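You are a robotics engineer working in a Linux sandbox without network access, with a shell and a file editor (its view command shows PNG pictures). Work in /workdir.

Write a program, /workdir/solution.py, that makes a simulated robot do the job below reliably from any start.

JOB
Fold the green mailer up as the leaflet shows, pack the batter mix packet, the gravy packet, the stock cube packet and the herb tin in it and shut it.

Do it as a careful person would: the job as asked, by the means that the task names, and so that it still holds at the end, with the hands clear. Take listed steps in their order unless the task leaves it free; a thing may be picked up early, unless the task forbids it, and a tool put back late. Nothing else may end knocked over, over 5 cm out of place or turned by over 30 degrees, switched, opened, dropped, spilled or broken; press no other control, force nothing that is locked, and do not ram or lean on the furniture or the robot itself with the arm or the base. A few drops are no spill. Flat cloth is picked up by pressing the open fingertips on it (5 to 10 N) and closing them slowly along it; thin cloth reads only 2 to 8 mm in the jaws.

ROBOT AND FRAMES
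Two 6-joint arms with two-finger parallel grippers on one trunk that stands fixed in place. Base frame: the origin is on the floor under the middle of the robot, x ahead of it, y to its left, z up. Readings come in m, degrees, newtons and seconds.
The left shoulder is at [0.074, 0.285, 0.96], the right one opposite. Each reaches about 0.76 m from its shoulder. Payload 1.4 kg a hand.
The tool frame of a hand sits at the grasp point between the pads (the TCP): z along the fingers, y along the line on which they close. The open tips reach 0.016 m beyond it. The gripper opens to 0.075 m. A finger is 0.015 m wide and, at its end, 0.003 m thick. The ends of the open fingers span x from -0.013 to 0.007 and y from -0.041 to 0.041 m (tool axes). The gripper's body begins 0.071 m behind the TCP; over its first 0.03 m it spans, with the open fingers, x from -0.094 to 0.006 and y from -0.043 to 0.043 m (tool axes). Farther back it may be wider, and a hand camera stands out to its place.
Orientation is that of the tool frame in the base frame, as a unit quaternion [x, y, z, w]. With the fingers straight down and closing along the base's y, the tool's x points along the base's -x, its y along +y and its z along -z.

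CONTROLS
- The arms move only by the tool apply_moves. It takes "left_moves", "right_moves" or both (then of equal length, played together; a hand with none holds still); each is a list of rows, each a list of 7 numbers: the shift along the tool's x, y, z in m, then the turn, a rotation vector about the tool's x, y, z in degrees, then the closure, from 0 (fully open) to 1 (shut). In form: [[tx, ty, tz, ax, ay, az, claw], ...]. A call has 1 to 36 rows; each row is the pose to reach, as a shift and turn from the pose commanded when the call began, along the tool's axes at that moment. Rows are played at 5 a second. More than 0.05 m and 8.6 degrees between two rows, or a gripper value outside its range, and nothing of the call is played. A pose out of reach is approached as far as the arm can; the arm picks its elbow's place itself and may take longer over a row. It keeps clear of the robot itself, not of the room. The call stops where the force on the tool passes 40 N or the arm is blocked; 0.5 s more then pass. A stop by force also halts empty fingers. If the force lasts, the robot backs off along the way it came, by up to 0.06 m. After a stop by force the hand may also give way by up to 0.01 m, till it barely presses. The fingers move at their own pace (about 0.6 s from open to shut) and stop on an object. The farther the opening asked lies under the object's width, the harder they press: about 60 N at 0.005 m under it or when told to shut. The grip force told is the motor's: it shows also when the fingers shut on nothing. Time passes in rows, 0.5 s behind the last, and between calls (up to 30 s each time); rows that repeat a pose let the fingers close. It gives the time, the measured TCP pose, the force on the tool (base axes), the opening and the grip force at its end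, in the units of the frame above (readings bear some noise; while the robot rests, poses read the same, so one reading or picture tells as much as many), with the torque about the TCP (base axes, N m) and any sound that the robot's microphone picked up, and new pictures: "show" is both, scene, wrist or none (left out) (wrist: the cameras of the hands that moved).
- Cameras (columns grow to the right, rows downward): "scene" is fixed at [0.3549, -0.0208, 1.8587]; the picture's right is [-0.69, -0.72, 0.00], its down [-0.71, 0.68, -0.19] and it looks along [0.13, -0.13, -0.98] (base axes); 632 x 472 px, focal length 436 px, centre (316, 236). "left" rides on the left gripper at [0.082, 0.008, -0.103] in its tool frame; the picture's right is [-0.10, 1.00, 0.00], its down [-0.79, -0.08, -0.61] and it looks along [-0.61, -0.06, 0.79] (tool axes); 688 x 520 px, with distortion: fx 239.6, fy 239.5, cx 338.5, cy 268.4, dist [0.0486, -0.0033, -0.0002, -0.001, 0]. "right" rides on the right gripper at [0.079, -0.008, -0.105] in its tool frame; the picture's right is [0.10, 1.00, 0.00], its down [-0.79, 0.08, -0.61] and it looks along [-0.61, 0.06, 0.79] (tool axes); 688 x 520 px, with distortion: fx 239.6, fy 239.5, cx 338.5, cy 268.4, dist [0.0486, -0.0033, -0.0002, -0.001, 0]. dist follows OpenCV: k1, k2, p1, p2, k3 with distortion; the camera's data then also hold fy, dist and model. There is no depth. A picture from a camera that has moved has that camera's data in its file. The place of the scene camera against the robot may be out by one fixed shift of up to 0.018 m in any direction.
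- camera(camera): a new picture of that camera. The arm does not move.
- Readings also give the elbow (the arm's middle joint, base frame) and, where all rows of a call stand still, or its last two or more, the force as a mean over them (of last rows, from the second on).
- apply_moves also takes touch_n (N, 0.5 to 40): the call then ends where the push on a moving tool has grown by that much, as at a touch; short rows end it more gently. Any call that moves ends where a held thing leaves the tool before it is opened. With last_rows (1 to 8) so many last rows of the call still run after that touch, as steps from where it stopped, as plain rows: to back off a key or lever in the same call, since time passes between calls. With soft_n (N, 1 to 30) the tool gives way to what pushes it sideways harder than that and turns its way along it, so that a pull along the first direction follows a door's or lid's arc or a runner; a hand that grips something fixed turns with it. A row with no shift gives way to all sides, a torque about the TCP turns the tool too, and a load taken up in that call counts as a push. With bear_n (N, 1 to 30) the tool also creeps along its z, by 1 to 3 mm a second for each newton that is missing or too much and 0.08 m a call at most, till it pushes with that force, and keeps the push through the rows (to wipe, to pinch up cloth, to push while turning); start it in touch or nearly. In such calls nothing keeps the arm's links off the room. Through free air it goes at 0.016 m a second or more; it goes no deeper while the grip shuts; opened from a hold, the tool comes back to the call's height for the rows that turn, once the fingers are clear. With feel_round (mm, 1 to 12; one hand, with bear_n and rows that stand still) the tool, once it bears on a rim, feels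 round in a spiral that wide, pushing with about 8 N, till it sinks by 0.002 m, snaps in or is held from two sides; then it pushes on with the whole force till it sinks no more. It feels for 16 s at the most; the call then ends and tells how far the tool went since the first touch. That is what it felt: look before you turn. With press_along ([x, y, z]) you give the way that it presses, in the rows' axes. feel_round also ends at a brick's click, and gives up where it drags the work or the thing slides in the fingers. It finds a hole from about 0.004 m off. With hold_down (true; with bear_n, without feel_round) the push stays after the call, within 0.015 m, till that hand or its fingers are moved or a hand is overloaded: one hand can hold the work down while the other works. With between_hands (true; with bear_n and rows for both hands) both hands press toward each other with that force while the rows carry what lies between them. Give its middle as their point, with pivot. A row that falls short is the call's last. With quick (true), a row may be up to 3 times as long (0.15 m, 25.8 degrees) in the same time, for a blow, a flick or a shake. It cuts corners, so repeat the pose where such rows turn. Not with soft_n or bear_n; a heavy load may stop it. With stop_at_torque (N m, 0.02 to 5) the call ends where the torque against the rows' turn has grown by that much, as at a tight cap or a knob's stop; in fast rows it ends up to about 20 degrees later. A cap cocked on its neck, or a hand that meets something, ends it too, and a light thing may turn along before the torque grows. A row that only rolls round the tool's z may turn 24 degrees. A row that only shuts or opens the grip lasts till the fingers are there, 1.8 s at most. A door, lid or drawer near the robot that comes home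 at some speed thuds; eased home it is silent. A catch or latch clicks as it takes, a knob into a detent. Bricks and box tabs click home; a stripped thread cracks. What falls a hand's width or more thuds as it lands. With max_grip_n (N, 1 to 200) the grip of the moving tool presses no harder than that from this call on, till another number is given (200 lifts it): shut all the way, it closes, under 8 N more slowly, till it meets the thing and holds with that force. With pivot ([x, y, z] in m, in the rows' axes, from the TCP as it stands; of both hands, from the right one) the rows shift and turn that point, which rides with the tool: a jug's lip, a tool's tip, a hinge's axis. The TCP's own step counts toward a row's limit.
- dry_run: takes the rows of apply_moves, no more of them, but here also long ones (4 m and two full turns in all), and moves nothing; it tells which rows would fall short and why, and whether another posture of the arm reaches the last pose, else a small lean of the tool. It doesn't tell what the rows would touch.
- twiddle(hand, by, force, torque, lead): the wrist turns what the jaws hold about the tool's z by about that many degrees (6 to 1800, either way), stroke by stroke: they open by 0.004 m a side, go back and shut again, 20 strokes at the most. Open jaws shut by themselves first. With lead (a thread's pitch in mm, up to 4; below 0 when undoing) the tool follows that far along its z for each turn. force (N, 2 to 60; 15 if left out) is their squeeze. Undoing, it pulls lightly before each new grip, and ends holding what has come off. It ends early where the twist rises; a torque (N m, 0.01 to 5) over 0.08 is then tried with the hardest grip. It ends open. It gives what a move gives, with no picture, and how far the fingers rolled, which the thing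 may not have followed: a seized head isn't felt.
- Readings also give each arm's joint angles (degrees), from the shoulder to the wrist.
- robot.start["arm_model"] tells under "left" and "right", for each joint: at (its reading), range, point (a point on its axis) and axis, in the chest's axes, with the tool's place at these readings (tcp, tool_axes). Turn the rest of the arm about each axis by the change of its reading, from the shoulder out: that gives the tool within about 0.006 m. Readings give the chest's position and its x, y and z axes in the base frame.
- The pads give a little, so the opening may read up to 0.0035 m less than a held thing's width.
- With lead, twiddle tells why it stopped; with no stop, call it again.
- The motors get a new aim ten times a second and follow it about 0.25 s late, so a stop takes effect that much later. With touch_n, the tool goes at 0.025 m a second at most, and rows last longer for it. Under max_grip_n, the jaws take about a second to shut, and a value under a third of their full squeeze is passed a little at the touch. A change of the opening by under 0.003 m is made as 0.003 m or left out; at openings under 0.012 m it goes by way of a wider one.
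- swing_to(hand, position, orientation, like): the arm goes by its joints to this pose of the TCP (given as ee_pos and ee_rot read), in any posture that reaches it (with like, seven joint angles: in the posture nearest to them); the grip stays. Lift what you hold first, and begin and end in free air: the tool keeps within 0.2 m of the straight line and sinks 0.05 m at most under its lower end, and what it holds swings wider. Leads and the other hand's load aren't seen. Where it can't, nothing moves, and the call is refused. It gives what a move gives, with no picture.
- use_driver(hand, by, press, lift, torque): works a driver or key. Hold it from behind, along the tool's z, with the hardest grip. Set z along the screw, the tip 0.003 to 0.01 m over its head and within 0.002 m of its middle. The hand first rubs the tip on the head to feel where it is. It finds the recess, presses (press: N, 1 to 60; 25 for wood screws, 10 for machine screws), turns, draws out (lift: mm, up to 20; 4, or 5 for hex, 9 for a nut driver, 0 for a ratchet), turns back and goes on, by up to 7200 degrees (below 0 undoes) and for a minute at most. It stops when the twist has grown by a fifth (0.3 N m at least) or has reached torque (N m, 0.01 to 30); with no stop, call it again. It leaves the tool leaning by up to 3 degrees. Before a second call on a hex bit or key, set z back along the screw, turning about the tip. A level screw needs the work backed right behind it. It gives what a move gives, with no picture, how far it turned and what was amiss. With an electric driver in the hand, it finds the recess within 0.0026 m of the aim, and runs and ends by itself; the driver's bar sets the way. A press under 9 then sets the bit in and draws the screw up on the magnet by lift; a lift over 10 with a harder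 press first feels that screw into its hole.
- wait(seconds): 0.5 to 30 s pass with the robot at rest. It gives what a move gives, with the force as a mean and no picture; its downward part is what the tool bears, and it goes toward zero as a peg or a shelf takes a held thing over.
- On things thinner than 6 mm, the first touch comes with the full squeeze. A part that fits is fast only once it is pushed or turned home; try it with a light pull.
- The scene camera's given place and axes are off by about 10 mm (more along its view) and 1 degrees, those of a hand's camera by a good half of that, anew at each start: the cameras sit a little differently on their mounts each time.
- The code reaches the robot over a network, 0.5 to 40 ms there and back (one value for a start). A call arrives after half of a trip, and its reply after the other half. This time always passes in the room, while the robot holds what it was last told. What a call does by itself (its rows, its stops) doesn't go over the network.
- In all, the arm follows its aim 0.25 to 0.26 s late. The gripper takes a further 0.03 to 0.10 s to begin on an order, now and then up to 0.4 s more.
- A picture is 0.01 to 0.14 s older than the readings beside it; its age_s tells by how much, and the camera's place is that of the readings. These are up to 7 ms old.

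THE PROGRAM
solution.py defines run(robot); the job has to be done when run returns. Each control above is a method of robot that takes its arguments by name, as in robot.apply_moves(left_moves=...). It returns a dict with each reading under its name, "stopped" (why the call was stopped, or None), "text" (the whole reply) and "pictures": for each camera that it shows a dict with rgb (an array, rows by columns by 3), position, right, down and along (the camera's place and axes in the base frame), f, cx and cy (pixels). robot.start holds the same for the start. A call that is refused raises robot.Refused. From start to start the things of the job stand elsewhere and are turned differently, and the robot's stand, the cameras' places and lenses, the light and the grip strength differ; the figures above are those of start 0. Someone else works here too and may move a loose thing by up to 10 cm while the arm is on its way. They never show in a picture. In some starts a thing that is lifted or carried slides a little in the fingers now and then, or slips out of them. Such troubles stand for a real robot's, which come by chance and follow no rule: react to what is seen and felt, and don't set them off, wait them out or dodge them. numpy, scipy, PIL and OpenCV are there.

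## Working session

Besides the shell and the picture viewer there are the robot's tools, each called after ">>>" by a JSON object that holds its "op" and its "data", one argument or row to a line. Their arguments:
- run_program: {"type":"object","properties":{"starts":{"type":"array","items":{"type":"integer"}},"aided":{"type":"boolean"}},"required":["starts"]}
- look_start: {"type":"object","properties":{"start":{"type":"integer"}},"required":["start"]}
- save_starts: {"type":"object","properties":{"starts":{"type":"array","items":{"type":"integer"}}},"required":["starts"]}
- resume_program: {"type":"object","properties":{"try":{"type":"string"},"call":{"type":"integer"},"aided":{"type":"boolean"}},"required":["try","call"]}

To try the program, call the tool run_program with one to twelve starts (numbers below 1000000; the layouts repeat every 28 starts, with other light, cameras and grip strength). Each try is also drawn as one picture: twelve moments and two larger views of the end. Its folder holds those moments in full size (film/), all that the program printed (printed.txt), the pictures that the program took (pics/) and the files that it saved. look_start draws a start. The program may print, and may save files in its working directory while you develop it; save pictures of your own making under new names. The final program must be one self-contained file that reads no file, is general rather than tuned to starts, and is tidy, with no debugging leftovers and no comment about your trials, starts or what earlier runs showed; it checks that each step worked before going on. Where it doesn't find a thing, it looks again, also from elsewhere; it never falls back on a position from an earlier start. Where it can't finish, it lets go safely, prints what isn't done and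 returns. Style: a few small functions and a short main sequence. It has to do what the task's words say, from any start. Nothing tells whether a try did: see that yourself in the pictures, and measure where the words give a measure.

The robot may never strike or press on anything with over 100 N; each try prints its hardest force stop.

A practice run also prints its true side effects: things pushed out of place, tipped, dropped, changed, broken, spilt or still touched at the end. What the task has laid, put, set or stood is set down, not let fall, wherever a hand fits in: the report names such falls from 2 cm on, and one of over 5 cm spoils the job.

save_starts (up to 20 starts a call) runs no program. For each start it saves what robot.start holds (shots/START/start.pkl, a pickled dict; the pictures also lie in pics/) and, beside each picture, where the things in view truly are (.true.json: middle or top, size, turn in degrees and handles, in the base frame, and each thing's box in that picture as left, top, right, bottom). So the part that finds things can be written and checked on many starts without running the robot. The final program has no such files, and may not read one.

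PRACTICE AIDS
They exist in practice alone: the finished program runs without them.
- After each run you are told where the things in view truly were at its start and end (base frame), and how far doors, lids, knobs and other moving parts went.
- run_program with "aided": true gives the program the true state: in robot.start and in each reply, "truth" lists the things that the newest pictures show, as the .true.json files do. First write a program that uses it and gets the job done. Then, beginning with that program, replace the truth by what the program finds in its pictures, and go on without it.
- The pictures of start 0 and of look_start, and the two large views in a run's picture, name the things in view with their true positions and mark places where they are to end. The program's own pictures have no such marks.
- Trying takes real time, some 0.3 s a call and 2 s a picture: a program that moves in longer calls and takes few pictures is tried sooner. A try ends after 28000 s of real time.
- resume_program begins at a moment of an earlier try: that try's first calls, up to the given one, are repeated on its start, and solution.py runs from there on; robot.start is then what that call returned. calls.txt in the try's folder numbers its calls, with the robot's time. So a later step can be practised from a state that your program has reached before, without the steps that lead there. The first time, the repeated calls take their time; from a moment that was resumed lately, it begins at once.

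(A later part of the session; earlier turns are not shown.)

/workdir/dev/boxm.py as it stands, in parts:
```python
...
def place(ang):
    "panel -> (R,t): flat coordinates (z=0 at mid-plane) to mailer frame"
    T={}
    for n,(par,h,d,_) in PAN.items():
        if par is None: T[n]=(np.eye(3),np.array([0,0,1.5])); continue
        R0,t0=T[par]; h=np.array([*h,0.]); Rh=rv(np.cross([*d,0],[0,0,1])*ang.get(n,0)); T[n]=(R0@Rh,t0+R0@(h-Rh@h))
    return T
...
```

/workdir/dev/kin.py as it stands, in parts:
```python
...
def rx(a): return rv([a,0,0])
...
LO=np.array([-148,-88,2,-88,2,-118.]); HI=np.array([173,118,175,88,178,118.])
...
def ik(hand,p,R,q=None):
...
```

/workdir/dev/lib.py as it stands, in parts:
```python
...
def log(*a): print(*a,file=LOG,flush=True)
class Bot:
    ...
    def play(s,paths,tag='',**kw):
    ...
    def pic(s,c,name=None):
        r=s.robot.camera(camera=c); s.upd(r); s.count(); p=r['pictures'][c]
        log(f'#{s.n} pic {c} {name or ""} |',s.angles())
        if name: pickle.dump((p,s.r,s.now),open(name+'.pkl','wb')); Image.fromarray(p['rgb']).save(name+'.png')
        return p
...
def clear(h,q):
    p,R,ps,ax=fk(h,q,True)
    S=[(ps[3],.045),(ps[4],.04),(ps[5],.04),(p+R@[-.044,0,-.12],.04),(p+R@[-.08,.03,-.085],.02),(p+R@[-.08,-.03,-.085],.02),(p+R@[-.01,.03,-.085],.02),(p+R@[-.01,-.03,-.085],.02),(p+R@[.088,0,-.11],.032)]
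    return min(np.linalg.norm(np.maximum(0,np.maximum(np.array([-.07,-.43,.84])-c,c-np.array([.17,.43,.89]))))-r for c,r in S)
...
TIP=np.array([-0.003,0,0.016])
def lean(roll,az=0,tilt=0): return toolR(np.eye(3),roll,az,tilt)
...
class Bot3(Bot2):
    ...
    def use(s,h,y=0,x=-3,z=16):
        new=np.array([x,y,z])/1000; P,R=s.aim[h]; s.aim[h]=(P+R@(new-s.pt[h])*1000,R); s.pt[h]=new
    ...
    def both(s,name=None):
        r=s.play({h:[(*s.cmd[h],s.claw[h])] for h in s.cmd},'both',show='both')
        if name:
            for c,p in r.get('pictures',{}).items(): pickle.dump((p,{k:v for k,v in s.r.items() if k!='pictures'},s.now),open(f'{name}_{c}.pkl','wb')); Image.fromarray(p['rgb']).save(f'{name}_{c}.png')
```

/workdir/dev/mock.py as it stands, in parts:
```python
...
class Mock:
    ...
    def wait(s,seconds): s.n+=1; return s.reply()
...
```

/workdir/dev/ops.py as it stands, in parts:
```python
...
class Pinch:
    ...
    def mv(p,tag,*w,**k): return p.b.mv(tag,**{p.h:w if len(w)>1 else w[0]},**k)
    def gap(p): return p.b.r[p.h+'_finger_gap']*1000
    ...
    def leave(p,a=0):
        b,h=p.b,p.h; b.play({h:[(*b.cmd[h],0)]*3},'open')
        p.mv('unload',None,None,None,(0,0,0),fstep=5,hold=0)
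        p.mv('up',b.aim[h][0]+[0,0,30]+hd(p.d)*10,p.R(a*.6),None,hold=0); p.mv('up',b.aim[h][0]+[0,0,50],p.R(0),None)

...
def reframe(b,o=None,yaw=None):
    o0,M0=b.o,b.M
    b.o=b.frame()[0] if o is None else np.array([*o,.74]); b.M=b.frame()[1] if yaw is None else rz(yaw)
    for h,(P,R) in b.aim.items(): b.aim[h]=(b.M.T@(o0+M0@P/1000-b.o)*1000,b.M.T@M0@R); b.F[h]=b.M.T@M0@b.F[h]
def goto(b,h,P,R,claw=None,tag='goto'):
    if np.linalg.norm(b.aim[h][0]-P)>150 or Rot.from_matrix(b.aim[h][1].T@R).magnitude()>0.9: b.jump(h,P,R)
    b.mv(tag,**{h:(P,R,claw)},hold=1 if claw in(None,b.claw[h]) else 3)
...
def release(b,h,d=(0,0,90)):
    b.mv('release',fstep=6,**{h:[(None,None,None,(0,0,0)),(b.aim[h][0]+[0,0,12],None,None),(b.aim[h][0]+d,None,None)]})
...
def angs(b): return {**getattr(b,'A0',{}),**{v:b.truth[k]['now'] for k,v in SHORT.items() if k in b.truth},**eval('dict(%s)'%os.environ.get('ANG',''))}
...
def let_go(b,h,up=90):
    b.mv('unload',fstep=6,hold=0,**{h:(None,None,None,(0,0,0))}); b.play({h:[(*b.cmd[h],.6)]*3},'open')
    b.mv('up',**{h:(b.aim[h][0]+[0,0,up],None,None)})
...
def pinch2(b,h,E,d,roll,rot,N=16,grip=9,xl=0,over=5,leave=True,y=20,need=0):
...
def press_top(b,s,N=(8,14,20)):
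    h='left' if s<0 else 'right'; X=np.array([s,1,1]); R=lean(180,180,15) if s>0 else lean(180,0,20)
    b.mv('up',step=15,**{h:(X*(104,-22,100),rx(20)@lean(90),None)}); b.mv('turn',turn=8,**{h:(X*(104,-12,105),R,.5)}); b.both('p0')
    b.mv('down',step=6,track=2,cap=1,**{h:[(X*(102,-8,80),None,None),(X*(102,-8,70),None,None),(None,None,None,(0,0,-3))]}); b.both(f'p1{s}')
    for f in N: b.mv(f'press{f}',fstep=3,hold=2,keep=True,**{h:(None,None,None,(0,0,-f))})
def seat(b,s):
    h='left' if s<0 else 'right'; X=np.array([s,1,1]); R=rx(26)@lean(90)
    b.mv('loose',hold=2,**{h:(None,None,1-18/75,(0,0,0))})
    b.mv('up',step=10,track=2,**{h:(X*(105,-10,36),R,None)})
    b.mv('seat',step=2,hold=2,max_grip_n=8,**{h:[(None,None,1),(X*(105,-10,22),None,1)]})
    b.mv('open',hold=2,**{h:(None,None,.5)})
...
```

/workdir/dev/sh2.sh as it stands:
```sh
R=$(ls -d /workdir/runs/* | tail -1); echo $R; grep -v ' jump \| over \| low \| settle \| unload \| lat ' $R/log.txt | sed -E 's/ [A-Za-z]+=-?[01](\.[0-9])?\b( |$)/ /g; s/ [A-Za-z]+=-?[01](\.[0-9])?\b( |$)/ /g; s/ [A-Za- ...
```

```bash
cd /workdir; ls runs/077_start21; bash dev/sh2.sh 40 | sed -E 's/ [A-Za-z]+=-?0\.[0-9]//g'; cat dev/plan.py | head -80; cat dev/mont.py
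```

```text
calls.txt
film
film.png
l0_left.pkl
l0_left.png
l0_right.pkl
l0_right.png
l0_scene.pkl
l0_scene.png
l1_left.pkl
l1_left.png
l1_right.pkl
l1_right.png
l1_scene.pkl
l1_scene.png
l2_left.pkl
l2_left.png
l2_right.pkl
l2_right.png
l2_scene.pkl
l2_scene.png
log.txt
pics
printed.txt
solution.py
st
/workdir/runs/077_start21
#387 release | r(85 -40.3 116.3) e(3 -2 -4) F(1 0 -1) g37 | M(0 0 1 y-0 t0) F=88 LW=18.7 RFe=89.6 RBe=89.6 RO=89.6 RT=80.3 RI=99  
#388 goto | r(47 -66.6 129.6) e(2 1 -2) F(-1 2 0) g37 | M(0 0 1 y-0 t0) F=88 LW=18.7 RFe=89.6 RBe=89.6 RO=89.6 RT=80.3 RI=99  
#391 down | r(43 -67.6 41.0) e(-2 0 0) F(0 0 0) g37 | M(0 0 1 y-0 t0) F=88 B=89.2 LW=18.7 RFe=89.6 RBe=89.6 RO=89.6 RT=80.3 RI=99  
#392 close | r(42 -67.3 41.2) e(-3 1 0) F(-1 0 1) g2 | M(0 4 2 y1 t0) F=88.2 B=89.2 LW=18.7 RFe=89.6 RBe=89.6 RO=89.6 RT=80.3 RI=99  
#393 set | r(46 -68.2 37.4) e(1 -1 -4) F(3 -1 15) g2 | M(0 3 2 y-0 t0) F=88.7 B=89.2 LW=18.7 RFe=89.6 RBe=89.6 RO=89.6 RT=80.3 RI=99  
#394 goto | l(-260 -11.5 87.1) e(2 -1 -3) F(1 -2 0) g0 | M(0 3 2 y-0 t0) F=88.7 B=89.2 RFe=89.6 RBe=89.6 RO=89.6 RT=80.3 RI=99  
#398 down | l(-262 -7.0 3.4) e(-2 3 3) F(-1 2 10) g0 | M(0 3 2 y-0 t0) F=88.8 B=89.2 RFe=89.6 RBe=89.6 RO=89.6 RT=80.3 RI=99  
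#399 in | l(-236 -6.9 4.2) e(10 3 1) F(-5 2 1) g0 | r(43 -69.4 38.4) e(-2 -2 -3) F(5 -1 14) g2 | M(0 3 2 y-0 t0) F=88.9 LFe=85.3 RFe=89.6 RBe=89.6 RO=89.6 RT=80.3 RI=99  
#400 lift4 | l(-231 -6.6 32.1) e(1 3 3) F(-6 1 -1) g0 | r(43 -69.3 38.4) e(-2 -2 -3) F(4 -1 14) g2 | M(0 3 2 y-0 t0) F=88.9 LFe=85.3 RFe=89.6 RBe=89.6 LO=4 RO=89.6 LT=8.9 RT=80.3 LI=8.6 RI=99  
#401 lift14 | l(-221 -6.7 52.9) e(1 3 2) F(-6 0 2) g0 | r(43 -69.3 38.4) e(-2 -2 -3) F(5 0 14) g2 | M(0 3 2 y-0 t0) F=88.9 LFe=85.3 RFe=89.6 RBe=89.6 LO=6.6 RO=89.6 LT=18 RT=80.3 LI=14.7 RI=99  
#402 lift31 | l(-193 -7.5 67.8) e(13 3 3) F(-3 2 3) g0 | r(43 -69.3 38.4) e(-2 -2 -3) F(2 -1 14) g2 | M(0 3 2 y-0 t0) F=89 LFe=85.3 RFe=89.6 RBe=89.6 RO=89.6 LT=55.7 RT=80.3 LI=14.9 RI=99  
#403 lift42 | l(-183 -7.6 71.0) e(12 2 3) F(-2 1 1) g0 | r(43 -69.3 38.2) e(-2 -2 -3) F(4 -1 14) g2 | M(0 3 2 y-0 t0) F=89 LFe=85.3 RFe=89.6 LBe=89.5 RO=89.6 LT=65.6 RT=80.3 LI=13.6 RI=99  
#404 off | l(-261 -10.4 28.3) e(1 0 -2) F(2 -2 1) g0 | r(46 -69.3 37.6) e(1 -2 -4) F(1 -1 13) g2 | M(0 3 2 y-0 t0) F=89.1 B=89.2 RFe=89.6 RBe=89.6 RO=89.6 LT=31.2 RT=80.3 RI=99  
#405 both | l(-261 -10.7 28.4) e(1 -1 -2) F(1 -1 0) g0 | r(46 -69.3 37.6) e(1 -2 -4) F(0 -1 14) g2 | M(0 3 2 y-0 t0) F=89.1 B=89.2 LFe=85.3 RBe=89.6 RO=89.6 LT=31.2 RT=80.3 RI=99  
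#408 pre | l(-239 -9.1 19.6) e(1 3 3) F(-1 2 -2) g0 | M(0 3 2 y-0 t0) F=89.1 B=89.2 LFe=85.3 RBe=89.6 RO=89.6 LT=31.2 RT=80.3 RI=99  
#415 roll0 | l(-157 -11.9 96.2) e(1 0 0) F(-2 0 1) g0 | M(0 3 2 y-0 t0) F=89.1 LW=18.7 LFe=85.3 RBe=89.6 LO=24.2 RO=89.6 LT=62.5 RT=80.3 LI=9.1 RI=99  
#419 roll1 | l(-101 -7.3 94.8) e(-5 1 -1) F(-1 0 0) g40 | M(0 3 2 y-0 t0) F=89.1 LW=24.9 LFe=85.3 LBe=89.5 LO=25.5 RO=89.6 LT=94 RT=80.3 LI=9.9 RI=99  
#423 roll2 | l(-96 -7.1 52.5) e(-3 0 -1) F(-1 0 1) g64 | M(0 3 2 y-0 t0) F=89.1 LW=24.9 LFe=85.3 LBe=89.5 LO=10.7 RO=89.6 LT=43.8 RT=80.3 RI=99  
#427 roll3 | l(-106 -7.7 16.6) e(0 4 2) F(0 0 1) g23 | M(0 4 2 y-0 t0) F=89.1 LFe=85.3 LBe=89.5 RBe=89.6 LO=10.7 RO=89.6 LT=43.8 RT=80.3 RI=99  
#428 squeeze | l(-104 -8.1 16.6) e(1 4 2) F(1 0 2) g2 | M(0 4 2 y-0 t0) F=89.1 LFe=90.1 LBe=89.5 RBe=89.6 LO=10.7 RO=89.6 LT=43.8 RT=80.3 RI=99  
#429 both | l(-104 -8.1 16.6) e(1 4 2) F(1 0 2) g2 | r(46 -69.3 37.6) e(1 -2 -4) F(1 0 13) g2 | M(0 4 2 y-0 t0) F=89.1 LW=25.8 LFe=90.1 LBe=89.5 LO=10.7 RO=89.6 LT=43.8 RT=80.3 RI=99  
#430 loose | l(-105 -8.8 15.2) e(1 3 0) F(-1 -1 0) g18 | M(0 4 2 y-0 t0) F=89.1 LW=25.8 LFe=87 LBe=89.5 LO=10.7 RO=89.6 LT=43.8 RT=80.3 RI=99  
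#432 up | l(-104 -14.8 32.4) e(1 -5 -4) F(1 0 -2) g18 | M(0 4 2 y-0 t0) F=89.1 LW=25.8 LFe=87 LBe=89.5 LO=10.7 RO=89.6 LT=43.8 RT=80.3 RI=99  
#433 seat | l(-104 -11.9 31.6) e(1 -2 10) F(0 -7 20) g2 | M(0 4 2 y-0 t0) F=90.8 LW=25.8 LFe=90.9 LBe=89.5 LO=10.7 RO=89.7 LT=43.8 RT=80.3 RI=99  
#434 open | l(-105 -11.6 19.4) e(0 -2 -3) F(0 0 1) g37 | M(0 4 2 y-0 t1) F=90.6 LW=25.8 LFe=87 LBe=89.5 LO=10.7 RO=89.7 LT=43.8 RT=80.3 RI=99  
#435 both | l(-105 -11.6 19.4) e(0 -2 -3) F(0 0 1) g37 | r(46 -68.7 37.5) e(1 -2 -4) F(0 0 15) g2 | M(0 4 2 y-0 t1) F=90.6 LW=25.8 LFe=87 LBe=89.5 LO=10.7 RO=89.7 LT=43.8 RT=80.3 RI=99  
import os,sys; os.makedirs('/tmp/mock',exist_ok=True); os.chdir('/tmp/mock'); sys.path.insert(0,'/workdir/dev')
from lib import *
from boxm import clearance
POSES=((.355,.12),(.36,.163),(.355,.25),(.415,.12),(.415,.25))
def Q(h,P,R,o=(0.36,0.163),yaw=-90,y=0,N=0,m=5,pc=0.006):
    M=rz(yaw); R=M@R; pt=TIP+[0,y/1000,0]; q,e=ik(h,np.array([*o,.74])+M@np.array(P)/1000-R@pt,R)
    p,RR,ps,ax=fk(h,q,True); qc=q+np.degrees(np.cross(ax,p+RR@pt-ps)@[0,0,-N]/KP)
    return q if e<1e-3 and all(np.all(x>LO+m) and np.all(x<HI-m) and clear(h,x)>pc for x in(q,qc)) else None
def ok(h,P,R,**k): return ''.join('-' if Q(h,P,R,o=o,**k) is None else 'x' for o in POSES)
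from boxm import place,card_dist,cloud,CL
def onp(n,x,y,off,ang):
    "point of panel n at flat (x,y), off mm toward its inner face"
    R,t=place(ang)[n]; return R@np.array([x,y,off])+t
def clr(tip,R,ang,g=0,y=0,skip=12,free=()):
    if g not in CL: CL[g]=cloud(g)
    P,r,part=CL[g]; W=np.array(tip)+(P-[-3,y,16])@R.T; D=card_dist(W,r,ang); D['table']=W[:,2]-r
    fing=(part==0)&(P[:,2]<16-skip); body=part==1
    return min([(D[k][body].min(),k+'/b') for k in D]+[(D[k][fing].min(),k) for k in D if k not in free])
def orients(rolls=range(0,360,30),tilts=(15,30,45),azs=range(0,360,30)):
    return [(r,0,0) for r in rolls]+[(r,a,t) for r in rolls for t in tilts for a in azs]
def scan(h,samples,O,N=0,free=(),need=3,skip=12):
    "samples: (P,angles[,g,y]); returns [(clearance,name,orientation,q per pose per sample)]"
    out=[]
    for o in O:
        R=lean(*o); c=(999,''); 
        if Q(h,samples[0][0],R,N=N) is None: continue
        for s in samples:
            c=min(c,clr(s[0],R,s[1],*s[2:],free=free,skip=skip))
            if c[0]<need: break
        if c[0]<need: continue
        qs=[]
        for p in POSES:
            qs.append([Q(h,s[0],R,o=p,N=N,y=s[3] if len(s)>3 else 0) for s in (samples[0],samples[len(samples)//2],samples[-1])])
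            if any(q is None for q in qs[-1]): break
        else: out.append((round(c[0]),c[1],o,qs))
    return sorted(out,key=lambda x:-x[0])
def pgap(ql,qr,cl=1,cr=1): return round(1000*min(gap(a,b,cl,cr) for A,Bq in zip(ql,qr) for a,b in zip(A,Bq) if a is not None and b is not None))
def top(L,n=12): print(len(L),' '.join(f'{c}{k}{o}'.replace(' ','') for c,k,o,_ in L[:n]))
def slerp(Ra,Rb,f): return Ra@rv(f*Rot.from_matrix(Ra.T@Rb).as_rotvec(degrees=True))
def clr2(s,R,own,allow=12):
    "own panel may be met by the finger: counts with a bonus"
    tip,ang=s[:2]; g=s[2] if len(s)>2 else 0; y=s[3] if len(s)>3 else 0
    if g not in CL: CL[g]=cloud(g)
    P,r,part=CL[g]; W=np.array(tip)+(P-[-3,y,16])@R.T; D=card_dist(W,r,ang); D['table']=W[:,2]-r
    fing=(part==0)&(P[:,2]<4); body=part==1
    return min([(D[k][body].min(),k+'/b') for k in D]+[(D[k][fing].min()+(allow if k in own else 0),k) for k in D])
def one(h,s,R,own,need,N=0):
    y=s[3] if len(s)>3 else 0
    if Q(h,s[0],R,N=N,y=y) is None: return None
    c=clr2(s,R,own)
    if c[0]<need: return None
    qs=[]
    for p in POSES:
        qs.append(Q(h,s[0],R,o=p,N=N,y=y))
        if qs[-1] is None: return None
    return c,qs
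def scan2(h,S,O,own,need=12,maxturn=110,most=250):
    ends=[[(o,r) for o in O for r in [one(h,s,lean(*o),own,need)] if r] for s in(S[0],S[-1])]
    print('ends',len(ends[0]),len(ends[1]))
    pairs=[]
    for a,ra in ends[0]:
        for b,rb in ends[1]:
            t=np.degrees(Rot.from_matrix(lean(*a).T@lean(*b)).magnitude())
            if t<=maxturn: pairs.append((t/8-min(ra[0][0],rb[0][0],20),t,a,b,ra,rb))
    pairs.sort(key=lambda x:x[0]); out=[]
    for _,t,a,b,ra,rb in pairs[:most]:
        rs=[ra]
        for i in range(1,len(S)-1):
            rs.append(one(h,S[i],slerp(lean(*a),lean(*b),i/(len(S)-1)),own,need))
            if rs[-1] is None: break
        else:
            rs.append(rb); c=min(r[0] for r in rs); out.append((round(c[0]),c[1],(a,b,round(t)),list(zip(*[r[1] for r in rs]))))
    return sorted(out,key=lambda x:-x[0]+x[2][2]/20)
from boxm import poly_dist,PAN
def dense(W,step=4,turn=4):
    out=[]
    for (P0,R0),(P1,R1) in zip(W,W[1:]):
        P0,P1=np.array(P0,float),np.array(P1,float)
        n=int(1+max(np.linalg.norm(P1-P0)/step,np.degrees(Rot.from_matrix(R0.T@R1).magnitude())/turn))
        out+=[(P0+k/n*(P1-P0),slerp(R0,R1,k/n)) for k in range(n)]
import sys
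from PIL import Image
out,cols,sc=sys.argv[1],int(sys.argv[2]),float(sys.argv[3]); ims=[]
for f in sys.argv[4:]:
    crop=None; rot=False
    if f.endswith('^'): rot=True; f=f[:-1]
    if '@' in f: f,c=f.split('@'); crop=tuple(map(int,c.split(',')))
    im=Image.open(f).convert('RGB')
    if crop: im=im.crop(crop)
    if rot: im=im.rotate(180)
    ims.append(im.resize((int(im.width*sc),int(im.height*sc)),Image.LANCZOS))
w,h=max(i.width for i in ims),max(i.height for i in ims)
W=Image.new('RGB',(w*cols,h*((len(ims)+cols-1)//cols)))
for k,i in enumerate(ims): W.paste(i,(w*(k%cols),h*(k//cols)))
W.save('/workdir/view/'+out+'.png')
```

View /workdir/start0/pics/000_scene.png

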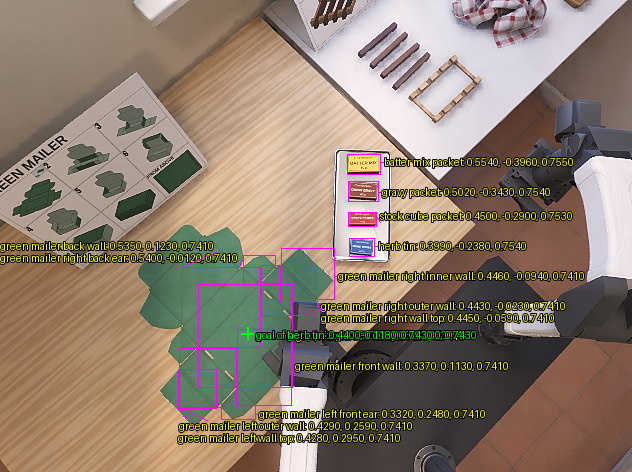

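```bash
cd /workdir; cat >> dev/ops.py <<'EOF'
def roll6(s,Y=-12,beta=28):
    n='RL'[s<0]; out=[]
    def pt(O,T,I,l,al,g,f=0):
        A={n+'O':O,n+'T':T,n+'I':I}; R,t=place(A)[n+'I']; Rt=rx(beta)@lean(90,90+90*s,al)
        return (R@[s*(180+l),Y,-2]+t-s*g/2*Rt[:,1],Rt,1-g/75,f*R[:,2])
    def po(O,r,al,f):
        R,t=place({n+'O':O})[n+'O']; Rt=rx(beta*np.clip((O-30)/60,0,1))@lean(90,90+90*s,al)
        return (R@[s*(108+r),Y,-4]+t,Rt,1,f*R[:,2])
    out.append([po(3.5,125,42,0),po(5,92,42,0)])
    out.append([po(12,84,42,2),po(22,68,40,4),po(32,56,38,5)])
    out.append([po(O,54,np.interp(O,[30,90],[38,25]),4) for O in (45,60,75,90)])
    out.append([po(90,72,25,3),pt(90,35,8,25,24,30,4),pt(90,45,10,40,24,55,4)])
    out.append([pt(90,T,10,40,np.interp(T,[50,100],[24,15]),np.interp(T,[20,80],[50,66]),4) for T in (58,72,86,100)])
    out.append([pt(90,np.interp(I,[50,88],[100,92]),I,np.interp(I,[10,55],[40,52]),np.interp(I,[10,75],[15,0]),np.interp(I,[10,40,60,88],[66,60,44,16]),3) for I in (25,40,55,70,88)])
    return out
def side_wall6(b,s):
    h='left' if s<0 else 'right'; W=roll6(s); b.use(h,0); P,R=W[0][0][:2]; X=np.array([s,1,1])
    b.mv('pre',step=12,track=3,**{h:(X*(258,P[1],9),R,1)},max_grip_n=15)
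    for i,w in enumerate(W): b.mv(f'roll{i}',step=10,turn=8,track=2,hold=0,**{h:w})
    b.play({h:[(*b.cmd[h],1)]*8},'squeeze',max_grip_n=25)
EOF
cat > solution.py <<'EOF'
import sys,time; sys.path.insert(0,'/workdir/dev')
from ops import *
@guard
def run(robot):
    b=Bot3(robot,'/workdir/runs/077_start21/st/405.pkl'); reframe(b)
    side_wall6(b,-1); b.both('l1')
    if angs(b)['LT']+angs(b)['LI']<160: return
    seat(b,-1); b.both('l2')
    press_top(b,-1,(8,14)); release(b,'left',(-60,-20,80)); let_go(b,'right'); b.both('l3')
EOF
ANG=LT=80,LI=99 python3 dev/mock.py 21 /workdir/runs/077_start21/st/r405.pkl; grep -A1 'IK!\|EXC\|GAP\|PLAT' /tmp/mock/log.txt | cut -c1-150 | head -20
```

```text
mock done 48 calls 52 s
```

>>> {"op": "resume_program", "data": {
  "try": "077_start21",
  "call": 405,
  "aided": true
}}

```text
start 21: the program ran to its end; ended at 629 s after 26 calls; force stops 2, the hardest at 45 N; side effects: kit box front is still touched; kit box left roll is still touched; picture: runs/078_start21/film.png
truly, at the start (base frame, m): green mailer middle [0.414, 0.092, 0.741], turned -101.0 degrees; batter mix packet middle [0.533, -0.244, 0.755], turned -33.0 degrees; green mailer inside top [0.418, 0.091, 0.743], turned -101.0 degrees; gravy packet middle [0.489, -0.304, 0.754], turned -38.0 degrees; stock cube packet middle [0.445, -0.363, 0.753], turned -34.0 degrees; herb tin middle [0.401, -0.423, 0.754], turned -39.0 degrees; green mailer right front ear middle [0.291, -0.021, 0.741], turned to -0.0 degrees (shut 90.0, open 0.0); green mailer front wall middle [0.317, 0.112, 0.741], turned to 0.0 degrees (shut 90.0, open 0.0); green mailer right outer wall middle [0.386, -0.046, 0.741], turned to 0.0 degrees (shut 90.0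, open 0.0); green mailer right wall top middle [0.378, -0.081, 0.741], turned to 0.0 degrees (shut 90.0, open 0.0); green mailer right inner wall middle [0.371, -0.116, 0.741], turned to 0.0 degrees (shut 90.0, open 0.0); green mailer right back ear middle [0.483, -0.06, 0.741], turned to 0.0 degrees (shut 90.0, open 0.0); small steel tray middle [0.469, -0.331, 0.746], turned -36.0 degrees; green mailer left front ear middle [0.345, 0.243, 0.741], turned to -0.0 degrees (shut 90.0, open 0.0); green mailer back wall middle [0.511, 0.072, 0.741], turned to -0.0 degrees (shut 90.0, open 0.0); green mailer left outer wall middle [0.442, 0.23, 0.741], turned to 0.0 degrees (shut 90.0, open 0.0)
truly, at the end (base frame, m): green mailer middle [0.402, 0.122, 0.742], turned -99.0 degrees; batter mix packet middle [0.533, -0.244, 0.755], turned -33.0 degrees; green mailer inside top [0.406, 0.121, 0.743], turned -99.0 degrees; gravy packet middle [0.489, -0.304, 0.754], turned -38.0 degrees; stock cube packet middle [0.445, -0.363, 0.753], turned -34.0 degrees; herb tin middle [0.401, -0.423, 0.754], turned -39.0 degrees; green mailer left wall top middle [0.423, 0.255, 0.804], turned to 46.2 degrees (shut 90.0, open 0.0); green mailer left inner wall middle [0.422, 0.245, 0.838], turned to -5.4 degrees (shut 90.0, open 0.0); green mailer left outer wall middle [0.421, 0.242, 0.772], turned to 64.6 degrees (shut 90.0, open 0.0); green mailer left front ear middle [0.383, 0.232, 0.773], turned to 88.2 degrees (shut 90.0, open 0.0); green mailer front wall middle [0.336, 0.132, 0.774], turned to 90.2 degrees (shut 90.0, open 0.0); green mailer right inner wall middle [0.385, 0.022, 0.776], turned to 98.9 degrees (shut 90.0, open 0.0); green mailer right wall top middle [0.385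, 0.018, 0.807], turned to 80.3 degrees (shut 90.0, open 0.0); green mailer right outer wall middle [0.384, 0.015, 0.774], turned to 89.6 degrees (shut 90.0, open 0.0); green mailer left back ear middle [0.456, 0.218, 0.775], turned to 93.2 degrees (shut 90.0, open 0.0); green mailer left lid wing middle [0.469, 0.216, 0.875], turned to 72.1 degrees (shut 90.0, open 0.0)
truly, parts that move: green mailer right front ear turns from 90 (shut) to 0 (open) degrees: -0 at the start, -0 to 89.6 on the way, 89.6 at the end; green mailer front wall turns from 90 (shut) to 0 (open) degrees: 0 at the start, 0 to 91.2 on the way, 90.2 at the end; green mailer right outer wall turns from 90 (shut) to 0 (open) degrees: 0 at the start, 0 to 89.7 on the way, 89.6 at the end; green mailer right wall top turns from 90 (shut) to 0 (open) degrees: 0 at the start, 0 to 80.3 on the way, 80.3 at the end; green mailer right inner wall turns from 90 (shut) to 0 (open) degrees: 0 at the start, 0 to 99 on the way, 98.9 at the end; green mailer right back ear turns from 90 (shut) to 0 (open) degrees: 0 at the start, 0 to 89.6 on the way, 89.6 at the end; green mailer left front ear turns from 90 (shut) to 0 (open) degrees: -0 at the start, -0 to 110.6 on the way, 88.2 at the end; green mailer back wall turns from 90 (shut) to 0 (open) degrees: -0 at the start, -0 to 89.2 on the way, 89.2 at the end
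```

```bash
cd /workdir; bash dev/sh2.sh 40 | sed -E 's/ [A-Za-z]+=-?0\.[0-9]//g; s/ R(Fe|Be|O|T|I)=[0-9.]+//g'
```

```text
/workdir/runs/078_start21
#407 pre | l(-258 -12.5 9.5) e(0 -1 1) F(2 -2 0) g0 | M(0 0 2 y-0 t0) F=89.1 B=89.2 LFe=85.3 LT=31.2  
#411 roll0 | l(-209 -9.4 6.9) e(-9 3 1) F(-6 1 1) g0 | M(0 0 2 y-0 t0) F=89.1 LFe=85.3 LBe=89.5 LT=31.8  
#415 roll1 | l(-164 -14.0 29.0) e(-6 -2 1) F(-11 -1 2) g0 | M(5 2 2 y-1 t0) F=89.3 LFe=85.3 LBe=89.5 LO=16.1 LT=52.4 LI=2  
#419 roll2 | l(-111 -12.2 54.8) e(1 0 -1) F(-5 2 0) g0 | M(7 1 3 y-1 t2) F=91.2 LW=66.2 LFe=89.1 LBe=89.5 LO=77.4 LT=15.8 LI=-3.4  
#422 roll3 | l(-121 -9.2 74.6) e(-24 -2 -12) F(-8 0 -5) g54 | M(10 3 3 y-2 t2) F=91.2 LW=85.8 LFe=90.2 LBe=91.3 LO=90.4 LT=9.6 LI=-7.9  
#426 roll4 | l(-111 11.4 67.1) e(0 0 0) F(-3 -2 4) g66 | M(28 11 1 y-6 t0) F=90.2 LW=105.7 LFe=95.2 LBe=95.8 LO=90.5 LT=27.3 LI=-18.5 STOP stopped in row 1 (left hand): the force on the tool passed its limit at 45 N (the readings are fr
#429 roll5 | l(-99 28.5 69.2) e(0 0 0) F(-4 -4 6) g62 | M(41 22 1 y-10 t0) F=89.9 LFe=89.9 LBe=93.3 LO=90.3 LT=32.2 LI=-16.9 STOP stopped in row 2 (left hand): the force on the tool passed its limit at 41 N (the readings are fr
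#430 squeeze | l(-98 28.6 69.9) e(1 0 1) F(0 -1 1) g0 | M(39 22 2 y-9 t0) F=90.2 LW=72.1 LFe=88.2 LBe=93.2 LO=64.6 LT=46.2 LI=-5.4  
#431 both | l(-98 28.6 69.9) e(1 0 1) F(0 -1 1) g0 | r(71 -54.5 40.8) e(0 0 0) F(1 0 0) g2 | M(39 22 2 y-9 t0) F=90.2 LW=72.1 LFe=88.2 LBe=93.2 LO=64.6 LT=46.2 LI=-5.4  
```

```bash
cd /workdir; cat >> dev/ops.py <<'EOF'
def wing_back(b,Y=102):
    h='left'; b.use(h,0); R=lean(160,75,40)
    goto(b,h,(-150,0,165),R,1); b.mv('wing',step=12,track=3,**{h:[((-138,30,148),R,1),((-138,Y,148),R,1)]}); b.both('w0'); b.wait(2)
    b.mv('back',**{h:[((-140,40,150),R,1),((-170,0,165),R,1)]})
EOF
cat > solution.py <<'EOF'
import sys,time; sys.path.insert(0,'/workdir/dev')
from ops import *
@guard
def run(robot):
    b=Bot3(robot,'/workdir/runs/077_start21/st/405.pkl'); reframe(b)
    b.mv(left=((-262,-10,130),None,None)); wing_back(b); b.both('w1'); b.mv(left=((-262,-10,90),lean(90,0,42),1))
    if angs(b)['LW']>6: return
    side_wall6(b,-1); b.both('l1')
    if angs(b)['LT']+angs(b)['LI']<160: return
    seat(b,-1); b.both('l2')
    press_top(b,-1,(8,14)); release(b,'left',(-60,-20,80)); let_go(b,'right'); b.both('l3')
EOF
ANG=LT=80,LI=99,LW=0 python3 dev/mock.py 21 /workdir/runs/077_start21/st/r405.pkl; grep -A1 'IK!\|EXC\|GAP\|PLAT' /tmp/mock/log.txt | cut -c1-150 | head -20
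```

```text
mock done 61 calls 67 s
```

>>> {"op": "resume_program", "data": {
  "try": "077_start21",
  "call": 405,
  "aided": true
}}

```text
start 21: the program ran to its end; ended at 678 s after 60 calls; force stops 0; side effects: none; picture: runs/079_start21/film.png
truly, at the start (base frame, m): green mailer middle [0.414, 0.092, 0.741], turned -101.0 degrees; batter mix packet middle [0.533, -0.244, 0.755], turned -33.0 degrees; green mailer inside top [0.418, 0.091, 0.743], turned -101.0 degrees; gravy packet middle [0.489, -0.304, 0.754], turned -38.0 degrees; stock cube packet middle [0.445, -0.363, 0.753], turned -34.0 degrees; herb tin middle [0.401, -0.423, 0.754], turned -39.0 degrees; green mailer right front ear middle [0.291, -0.021, 0.741], turned to -0.0 degrees (shut 90.0, open 0.0); green mailer front wall middle [0.317, 0.112, 0.741], turned to 0.0 degrees (shut 90.0, open 0.0); green mailer right outer wall middle [0.386, -0.046, 0.741], turned to 0.0 degrees (shut 90.0, open 0.0); green mailer right wall top middle [0.378, -0.081, 0.741], turned to 0.0 degrees (shut 90.0, open 0.0); green mailer right inner wall middle [0.371, -0.116, 0.741], turned to 0.0 degrees (shut 90.0, open 0.0); green mailer right back ear middle [0.483, -0.06, 0.741], turned to 0.0 degrees (shut 90.0, open 0.0); small steel tray middle [0.469, -0.331, 0.746], turned -36.0 degrees; green mailer left front ear middle [0.345, 0.243, 0.741], turned to -0.0 degrees (shut 90.0, open 0.0); green mailer back wall middle [0.511, 0.072, 0.741], turned to -0.0 degrees (shut 90.0, open 0.0); green mailer left outer wall middle [0.442, 0.23, 0.741], turned to 0.0 degrees (shut 90.0, open 0.0)
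truly, at the end (base frame, m): green mailer middle [0.379, 0.157, 0.741], turned -90.0 degrees; batter mix packet middle [0.533, -0.244, 0.755], turned -33.0 degrees; green mailer inside top [0.383, 0.157, 0.743], turned -90.0 degrees; gravy packet middle [0.489, -0.304, 0.754], turned -38.0 degrees; stock cube packet middle [0.445, -0.363, 0.753], turned -34.0 degrees; herb tin middle [0.401, -0.423, 0.754], turned -39.0 degrees; green mailer right wall top middle [0.379, 0.052, 0.807], turned to 80.3 degrees (shut 90.0, open 0.0); green mailer front wall middle [0.312, 0.157, 0.774], turned to 90.0 degrees (shut 90.0, open 0.0); green mailer left lid wing middle [0.449, 0.279, 0.873], turned to -3.4 degrees (shut 90.0, open 0.0); green mailer left wall top middle [0.379, 0.262, 0.807], turned to 81.1 degrees (shut 90.0, open 0.0); green mailer right inner wall middle [0.379, 0.056, 0.776], turned to 99.0 degrees (shut 90.0, open 0.0); green mailer right outer wall middle [0.379, 0.049, 0.774], turned to 89.6 degrees (shut 90.0, open 0.0); green mailer left outer wall middle [0.379, 0.266, 0.774], turned to 89.6 degrees (shut 90.0, open 0.0); green mailer left front ear middle [0.342, 0.262, 0.773], turned to 89.6 degrees (shut 90.0, open 0.0); green mailer right lid wing middle [0.448, 0.036, 0.873], turned to 0.0 degrees (shut 90.0, open 0.0); green mailer left inner wall middle [0.379, 0.259, 0.776], turned to 98.2 degrees (shut 90.0, open 0.0)
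truly, parts that move: green mailer right front ear turns from 90 (shut) to 0 (open) degrees: -0 at the start, -0 to -0 on the way, -0 at the end; green mailer front wall turns from 90 (shut) to 0 (open) degrees: 0 at the start, 0 to 91.1 on the way, 90 at the end; green mailer right outer wall turns from 90 (shut) to 0 (open) degrees: 0 at the start, 0 to 89.7 on the way, 89.6 at the end; green mailer right wall top turns from 90 (shut) to 0 (open) degrees: 0 at the start, 0 to 80.3 on the way, 80.3 at the end; green mailer right inner wall turns from 90 (shut) to 0 (open) degrees: 0 at the start, 0 to 99 on the way, 99 at the end; green mailer right back ear turns from 90 (shut) to 0 (open) degrees: 0 at the start, 0 to 89.6 on the way, 89.6 at the end; green mailer left front ear turns from 90 (shut) to 0 (open) degrees: -0 at the start, -0 to 90 on the way, 89.6 at the end; green mailer back wall turns from 90 (shut) to 0 (open) degrees: -0 at the start, -0 to 89.4 on the way, 89.4 at the end
```

```bash
cd /workdir; bash dev/sh2.sh 40 | sed -E 's/ [A-Za-z]+=-?0\.[0-9]//g; s/ R(Fe|Be|O|T|I)=[0-9.]+//g'
```

```text
/workdir/runs/079_start21
#406  | l(-262 -12.1 128.0) e(0 -2 -2) F(0 0 0) g0 | M(0 0 2 y-0 t0) F=89.1 B=89.2 LFe=85.3 LT=31.2  
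#408 goto | l(-155 0.3 162.6) e(-5 0 -2) F(-1 2 0) g0 | M(0 0 2 y-0 t0) F=89.1 B=89.2 LW=18.7 LFe=85.3 LBe=89.5  
#412 wing | l(-141 103.4 148.4) e(-3 1 0) F(0 -3 0) g0 | M(0 0 1 y-0 t0) F=89.1 B=85.2 Lid=-5.9 LW=-20.2 LBe=89.5  
#413 both | l(-141 103.4 148.2) e(-3 1 0) F(0 -4 0) g0 | r(46 -72.2 37.3) e(1 -2 -4) F(1 0 15) g2 | M(0 0 1 y-0 t0) F=89.1 B=85.2 Lid=-5.9 LW=-20.2 LFe=85.3 LBe=89.5  
#414 wait | l(-141 103.4 148.3) e(-3 1 0) F(0 -2 0) g0 | r(46 -72.2 37.3) e(1 -2 -4) F(1 -1 13) g2 | M(0 0 1 y-0 t0) F=89.1 B=85.2 Lid=-5.9 LW=-20.2 LFe=85.3 LBe=89.5  
#415 back | l(-170 2.2 166.6) e(0 2 2) F(-1 2 1) g0 | M(0 0 2 y-0 t0) F=89.2 B=87.3 LW=-3.4 LFe=85.3 LBe=89.5  
#416 both | l(-170 1.4 166.3) e(0 1 1) F(1 1 0) g0 | r(46 -72.2 37.3) e(1 -2 -4) F(1 0 14) g2 | M(0 0 2 y-0 t0) F=89.2 B=87.3 LW=-3.4 LFe=85.3 LBe=89.5  
#417  | l(-262 -11.2 88.8) e(0 -1 -1) F(2 -3 1) g0 | M(0 0 2 y-0 t0) F=89.2 B=87.3 LFe=85.3 LT=31.2  
#420 pre | l(-258 -12.2 6.7) e(0 0 -2) F(-1 0 1) g0 | M(0 0 2 y-0 t0) F=89.2 B=87.4 LFe=85.3 LT=31.2  
#424 roll0 | l(-209 -9.3 6.8) e(-9 3 1) F(-7 0 3) g0 | M(0 0 2 y-0 t0) F=89.2 B=87.4 LFe=85.3 LBe=89.5 LT=31.9  
#428 roll1 | l(-162 -15.5 30.0) e(-4 -4 2) F(-10 -1 2) g0 | M(6 2 1 y-1 t0) F=89.4 B=87.6 LFe=85.3 LBe=89.5 LO=17.4 LT=51.2 LI=2.1  
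#432 roll2 | l(-107 -16.3 54.2) e(5 -4 -1) F(-2 1 0) g0 | M(8 2 2 y-1 t0) F=90.1 LW=-3.4 LFe=89.2 LBe=89.5 LO=82.1 LT=31.2  
#435 roll3 | l(-103 -11.3 80.2) e(-6 -5 -6) F(-2 -1 -1) g55 | M(8 2 2 y-1 t0) F=90 LW=-3.4 LFe=90 LBe=90.3 LO=90.4 LT=46.6 LI=4  
#439 roll4 | l(-93 -3.4 48.1) e(2 5 2) F(1 -1 5) g66 | M(8 2 1 y-1 t0) F=89.8 LW=-3.4 LFe=90 LBe=90.2 LO=90.4 LT=99.7 LI=16.4  
#442 roll5 | l(-96 -5.7 18.9) e(12 6 4) F(4 -1 7) g36 | M(7 2 1 y-1 t0) F=89.8 B=87.7 LFe=89.6 LBe=89.5 LO=89.1 LT=98 LI=63.3  
#443 squeeze | l(-94 -5.8 18.7) e(14 6 4) F(2 -3 9) g25 | M(6 2 1 y-1 t0) F=89.8 B=87.7 LFe=89.6 LBe=89.5 LO=89.2 LT=93.9 LI=68.8  
#444 both | l(-94 -5.8 18.7) e(14 6 4) F(3 -3 8) g25 | r(50 -72.2 37.2) e(5 -2 -4) F(1 0 12) g2 | M(6 2 1 y-1 t0) F=89.8 LFe=89.6 LBe=89.5 LO=89.1 LT=93.5 LI=69.4  
#445 loose | l(-95 -5.7 18.8) e(12 6 4) F(0 -3 8) g21 | M(6 2 1 y-1 t0) F=89.8 LFe=89.5 LBe=89.5 LO=89 LT=82.5 LI=85  
#446 up | l(-102 -13.5 26.8) e(0 0 0) F(0 0 0) g18 | M(4 -1 3 y1 t1) F=91.1 LFe=89.6 LBe=89.6 LO=89.7 LT=80 LI=99.3 STOP stopped in row 2 (left hand): the held thing left the tool; the commanded pose is now the measured one 
#447 seat | l(-101 -11.6 25.7) e(4 -2 4) F(0 -6 10) g9 | M(4 -1 2 y-0 t0) F=90.1 LFe=89.6 LBe=89.6 LO=89.7 LT=81 LI=99.3  ['heard: click, click']
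#448 open | l(-103 -11.3 20.3) e(2 -1 -2) F(0 -1 0) g37 | M(4 -1 2 y-0 t0) F=90 LFe=89.6 LBe=89.6 LO=89.6 LT=81.1 LI=98.2  
#449 both | l(-103 -11.2 20.3) e(2 -1 -2) F(0 -1 0) g37 | r(46 -70.6 41.3) e(0 0 0) F(0 0 0) g2 | M(4 -1 2 y-0 t0) F=90 LW=-3.4 LFe=89.6 LBe=89.6 LO=89.6 LT=81.1 LI=98.2  
#450 up | l(-103 -23.9 97.4) e(1 -2 -3) F(-1 0 -1) g37 | M(4 -1 2 y-0 t0) F=90 LW=-3.4 LFe=89.6 LBe=89.6 LO=89.6 LT=81.1 LI=98.2  
#451 turn | l(-104 -12.6 104.3) e(0 -1 -1) F(0 0 0) g37 | M(4 -1 2 y-0 t0) F=90 LW=-3.4 LFe=89.6 LBe=89.6 LO=89.6 LT=81.1 LI=98.2  
#452 both | l(-104 -12.5 104.5) e(0 -1 -1) F(0 0 0) g37 | r(46 -70.7 41.3) e(0 0 0) F(0 0 0) g2 | M(4 -1 2 y-0 t0) F=90 LW=-3.4 LBe=89.6 LO=89.6 LT=81.1 LI=98.2  
#457 down | l(-102 -8.4 67.7) e(0 0 -2) F(-1 -1 2) g37 | M(4 -1 2 y-0 t0) F=90 B=89.3 LW=-3.4 LBe=89.6 LO=89.7 LT=81.1 LI=98.2  
#458 both | l(-102 -8.4 67.7) e(0 0 -2) F(0 0 2) g37 | r(46 -70.7 41.3) e(0 0 0) F(1 -1 -1) g2 | M(4 -1 2 y-0 t0) F=90 B=89.3 LW=-3.4 LBe=89.6 LO=89.7 LT=81.1 LI=98.2  
#459 press8 | l(-103 -8.7 67.3) e(-1 -1 -3) F(0 -1 5) g37 | M(4 -1 2 y-0 t0) F=90 B=89.3 LW=-3.4 LBe=89.6 LO=89.6 LT=81.1 LI=98.2  
#460 press14 | l(-103 -9.1 66.8) e(-1 -1 -3) F(-1 0 14) g37 | M(4 -1 2 y-0 t0) F=90 B=89.4 LW=-3.4 LBe=89.6 LO=89.7 LT=81.1 LI=98.2  
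#461 release | l(-161 -29.9 148.4) e(1 -2 -2) F(1 1 0) g37 | M(4 -1 2 y-0 t0) F=90 B=89.4 LW=-3.4 LBe=89.6 LO=89.6 LT=81.1 LI=98.2  
#463 open | r(47 -70.6 41.3) e(0 0 0) F(-1 -1 -1) g30 | M(4 -1 1 y-0 t0) F=90 B=89.4 LW=-3.4 LBe=89.6 LO=89.6 LT=81.1 LI=98.2  
#464 up | r(51 -73.0 122.9) e(4 -2 -8) F(0 -1 -1) g30 | M(4 -1 1 y-0 t0) F=90 LW=-3.4 LO=89.6 LT=81.1 LI=98.2  
#465 both | l(-160 -30.5 148.4) e(2 -3 -2) F(1 0 -1) g37 | r(52 -73.4 122.5) e(5 -3 -8) F(1 0 -2) g30 | M(4 -1 1 y-0 t0) F=90 LW=-3.4 LFe=89.6 LO=89.6 LT=81.1 LI=98.2  
```

```bash
cd /workdir; R=runs/079_start21; python3 dev/mont.py a 3 0.9 $R/l3_scene.png $R/l3_left.png^ $R/l3_right.png^
```

```text
(no output)
```

View /workdir/view/a.png

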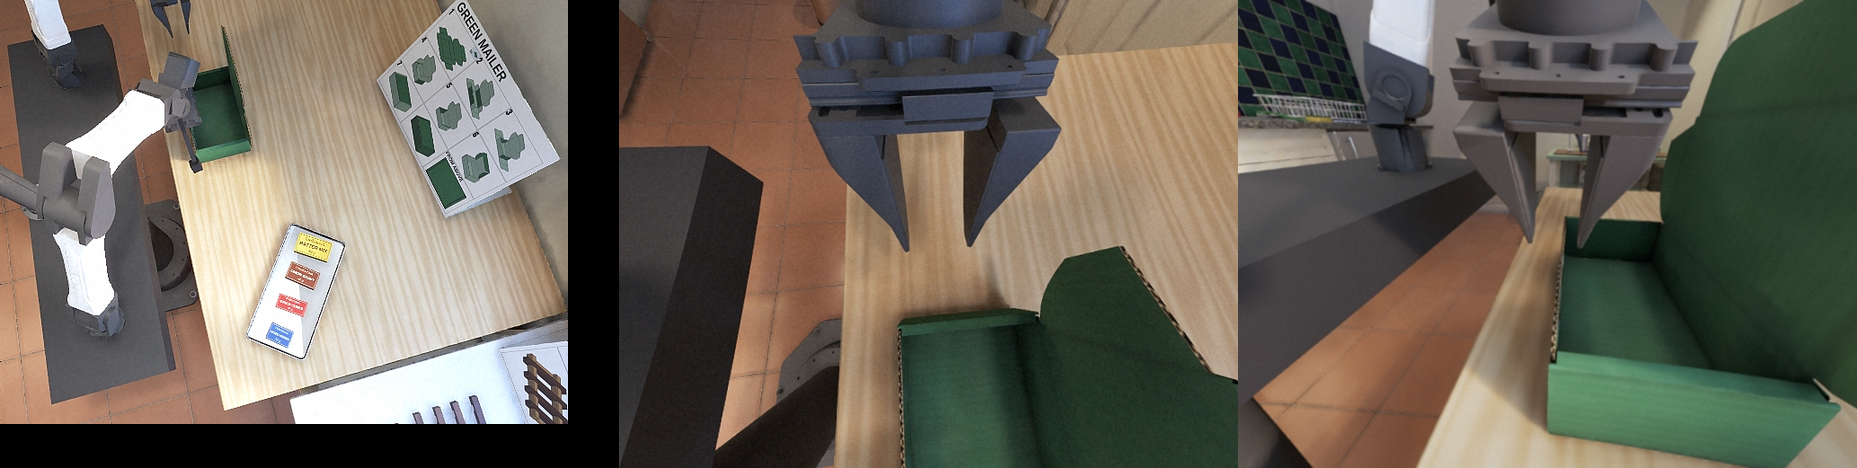

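```bash
cd /workdir; cat > solution.py <<'EOF'
import sys,time; sys.path.insert(0,'/workdir/dev')
from ops import *
Z={h:(np.zeros(6),np.zeros(6)) for h in('left','right')}
def margin(b,h,P,R):
    R=b.M@R; q,e=ik(h,b.o+b.M@np.array(P)/1000-R@TIP,R)
    return -1 if e>1e-3 else min((q-LO).min(),(HI-q).min(),clear(h,q)*500,gap(*((q,b.q['right']) if h=='left' else (b.q['left'],q)))*500)
@guard
def run(robot):
    b=Bot3(robot,cal=Z); C=[]
    for h in('left',):
        for s in(1,-1):
            for y in(1,-1):
                for roll in(90,270):
                    d=90-90*s; p=Pinch(b,h,(s*97,y*95),d,roll)
                    C.append((min(margin(b,h,p.A,p.R(a)) for a in(-9,20,48)),h,s,y,d,roll))
    m,h,s,y,d,roll=max(C); log('choice',m,h,s,y,d,roll)
    p=pinch2(b,h,(s*166,y*95),d,roll,48,14,10,over=9,leave=False)
    b.pic(h); b.wait(4); b.pic(h); p.leave(48); b.pic(h); b.wait(20); b.pic(h)
EOF
for s in 0 2 3 4 5 6 7 8 9 10 11 12; do python3 dev/mock.py $s; grep 'choice\|IK!\|EXC\|GAP\|PLAT' /tmp/mock/log.txt | cut -c1-100 | head -2; done
```

```text
mock done 25 calls 23 s
choice 24.793781398007177 left 1 -1 0 90
mock done 25 calls 23 s
choice 26.789977531047207 left -1 -1 180 90
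mock done 25 calls 23 s
choice 14.283734109341934 left 1 -1 0 90
mock done 25 calls 23 s
choice 25.589087225912742 left 1 1 0 90
   IK! left [176.  95.  90.] 0.0552 [27. 74. 16. 88. 92. 76.]
mock done 25 calls 23 s
choice 40.530450038624394 left -1 -1 180 90
mock done 25 calls 23 s
choice 21.976949488888252 left 1 1 0 90
mock done 25 calls 23 s
choice 27.549338974965494 left -1 -1 180 90
   IK! left [-176.  -95.   90.] 0.014 [-14.  67.  30.  88.  86. -66.]
mock done 25 calls 23 s
choice 26.045566143627504 left 1 1 0 90
   IK! left [176.  95.  90.] 0.0376 [37. 73. 19. 88. 96. 48.]
mock done 25 calls 23 s
choice 25.903084812186236 left 1 1 0 90
   IK! left [176.  95.  90.] 0.0425 [35. 73. 18. 88. 96. 51.]
mock done 25 calls 23 s
choice 21.53579578508142 left 1 1 0 90
   IK! left [176.  95.  90.] 0.0108 [32. 79.  8. 88. 98. 33.]
mock done 25 calls 23 s
choice 26.756596079732162 left 1 1 0 90
   IK! left [176.  95.  90.] 0.0125 [43. 69. 27. 88. 97. 41.]
mock done 25 calls 23 s
choice 35.06007091377931 left -1 -1 180 90
```

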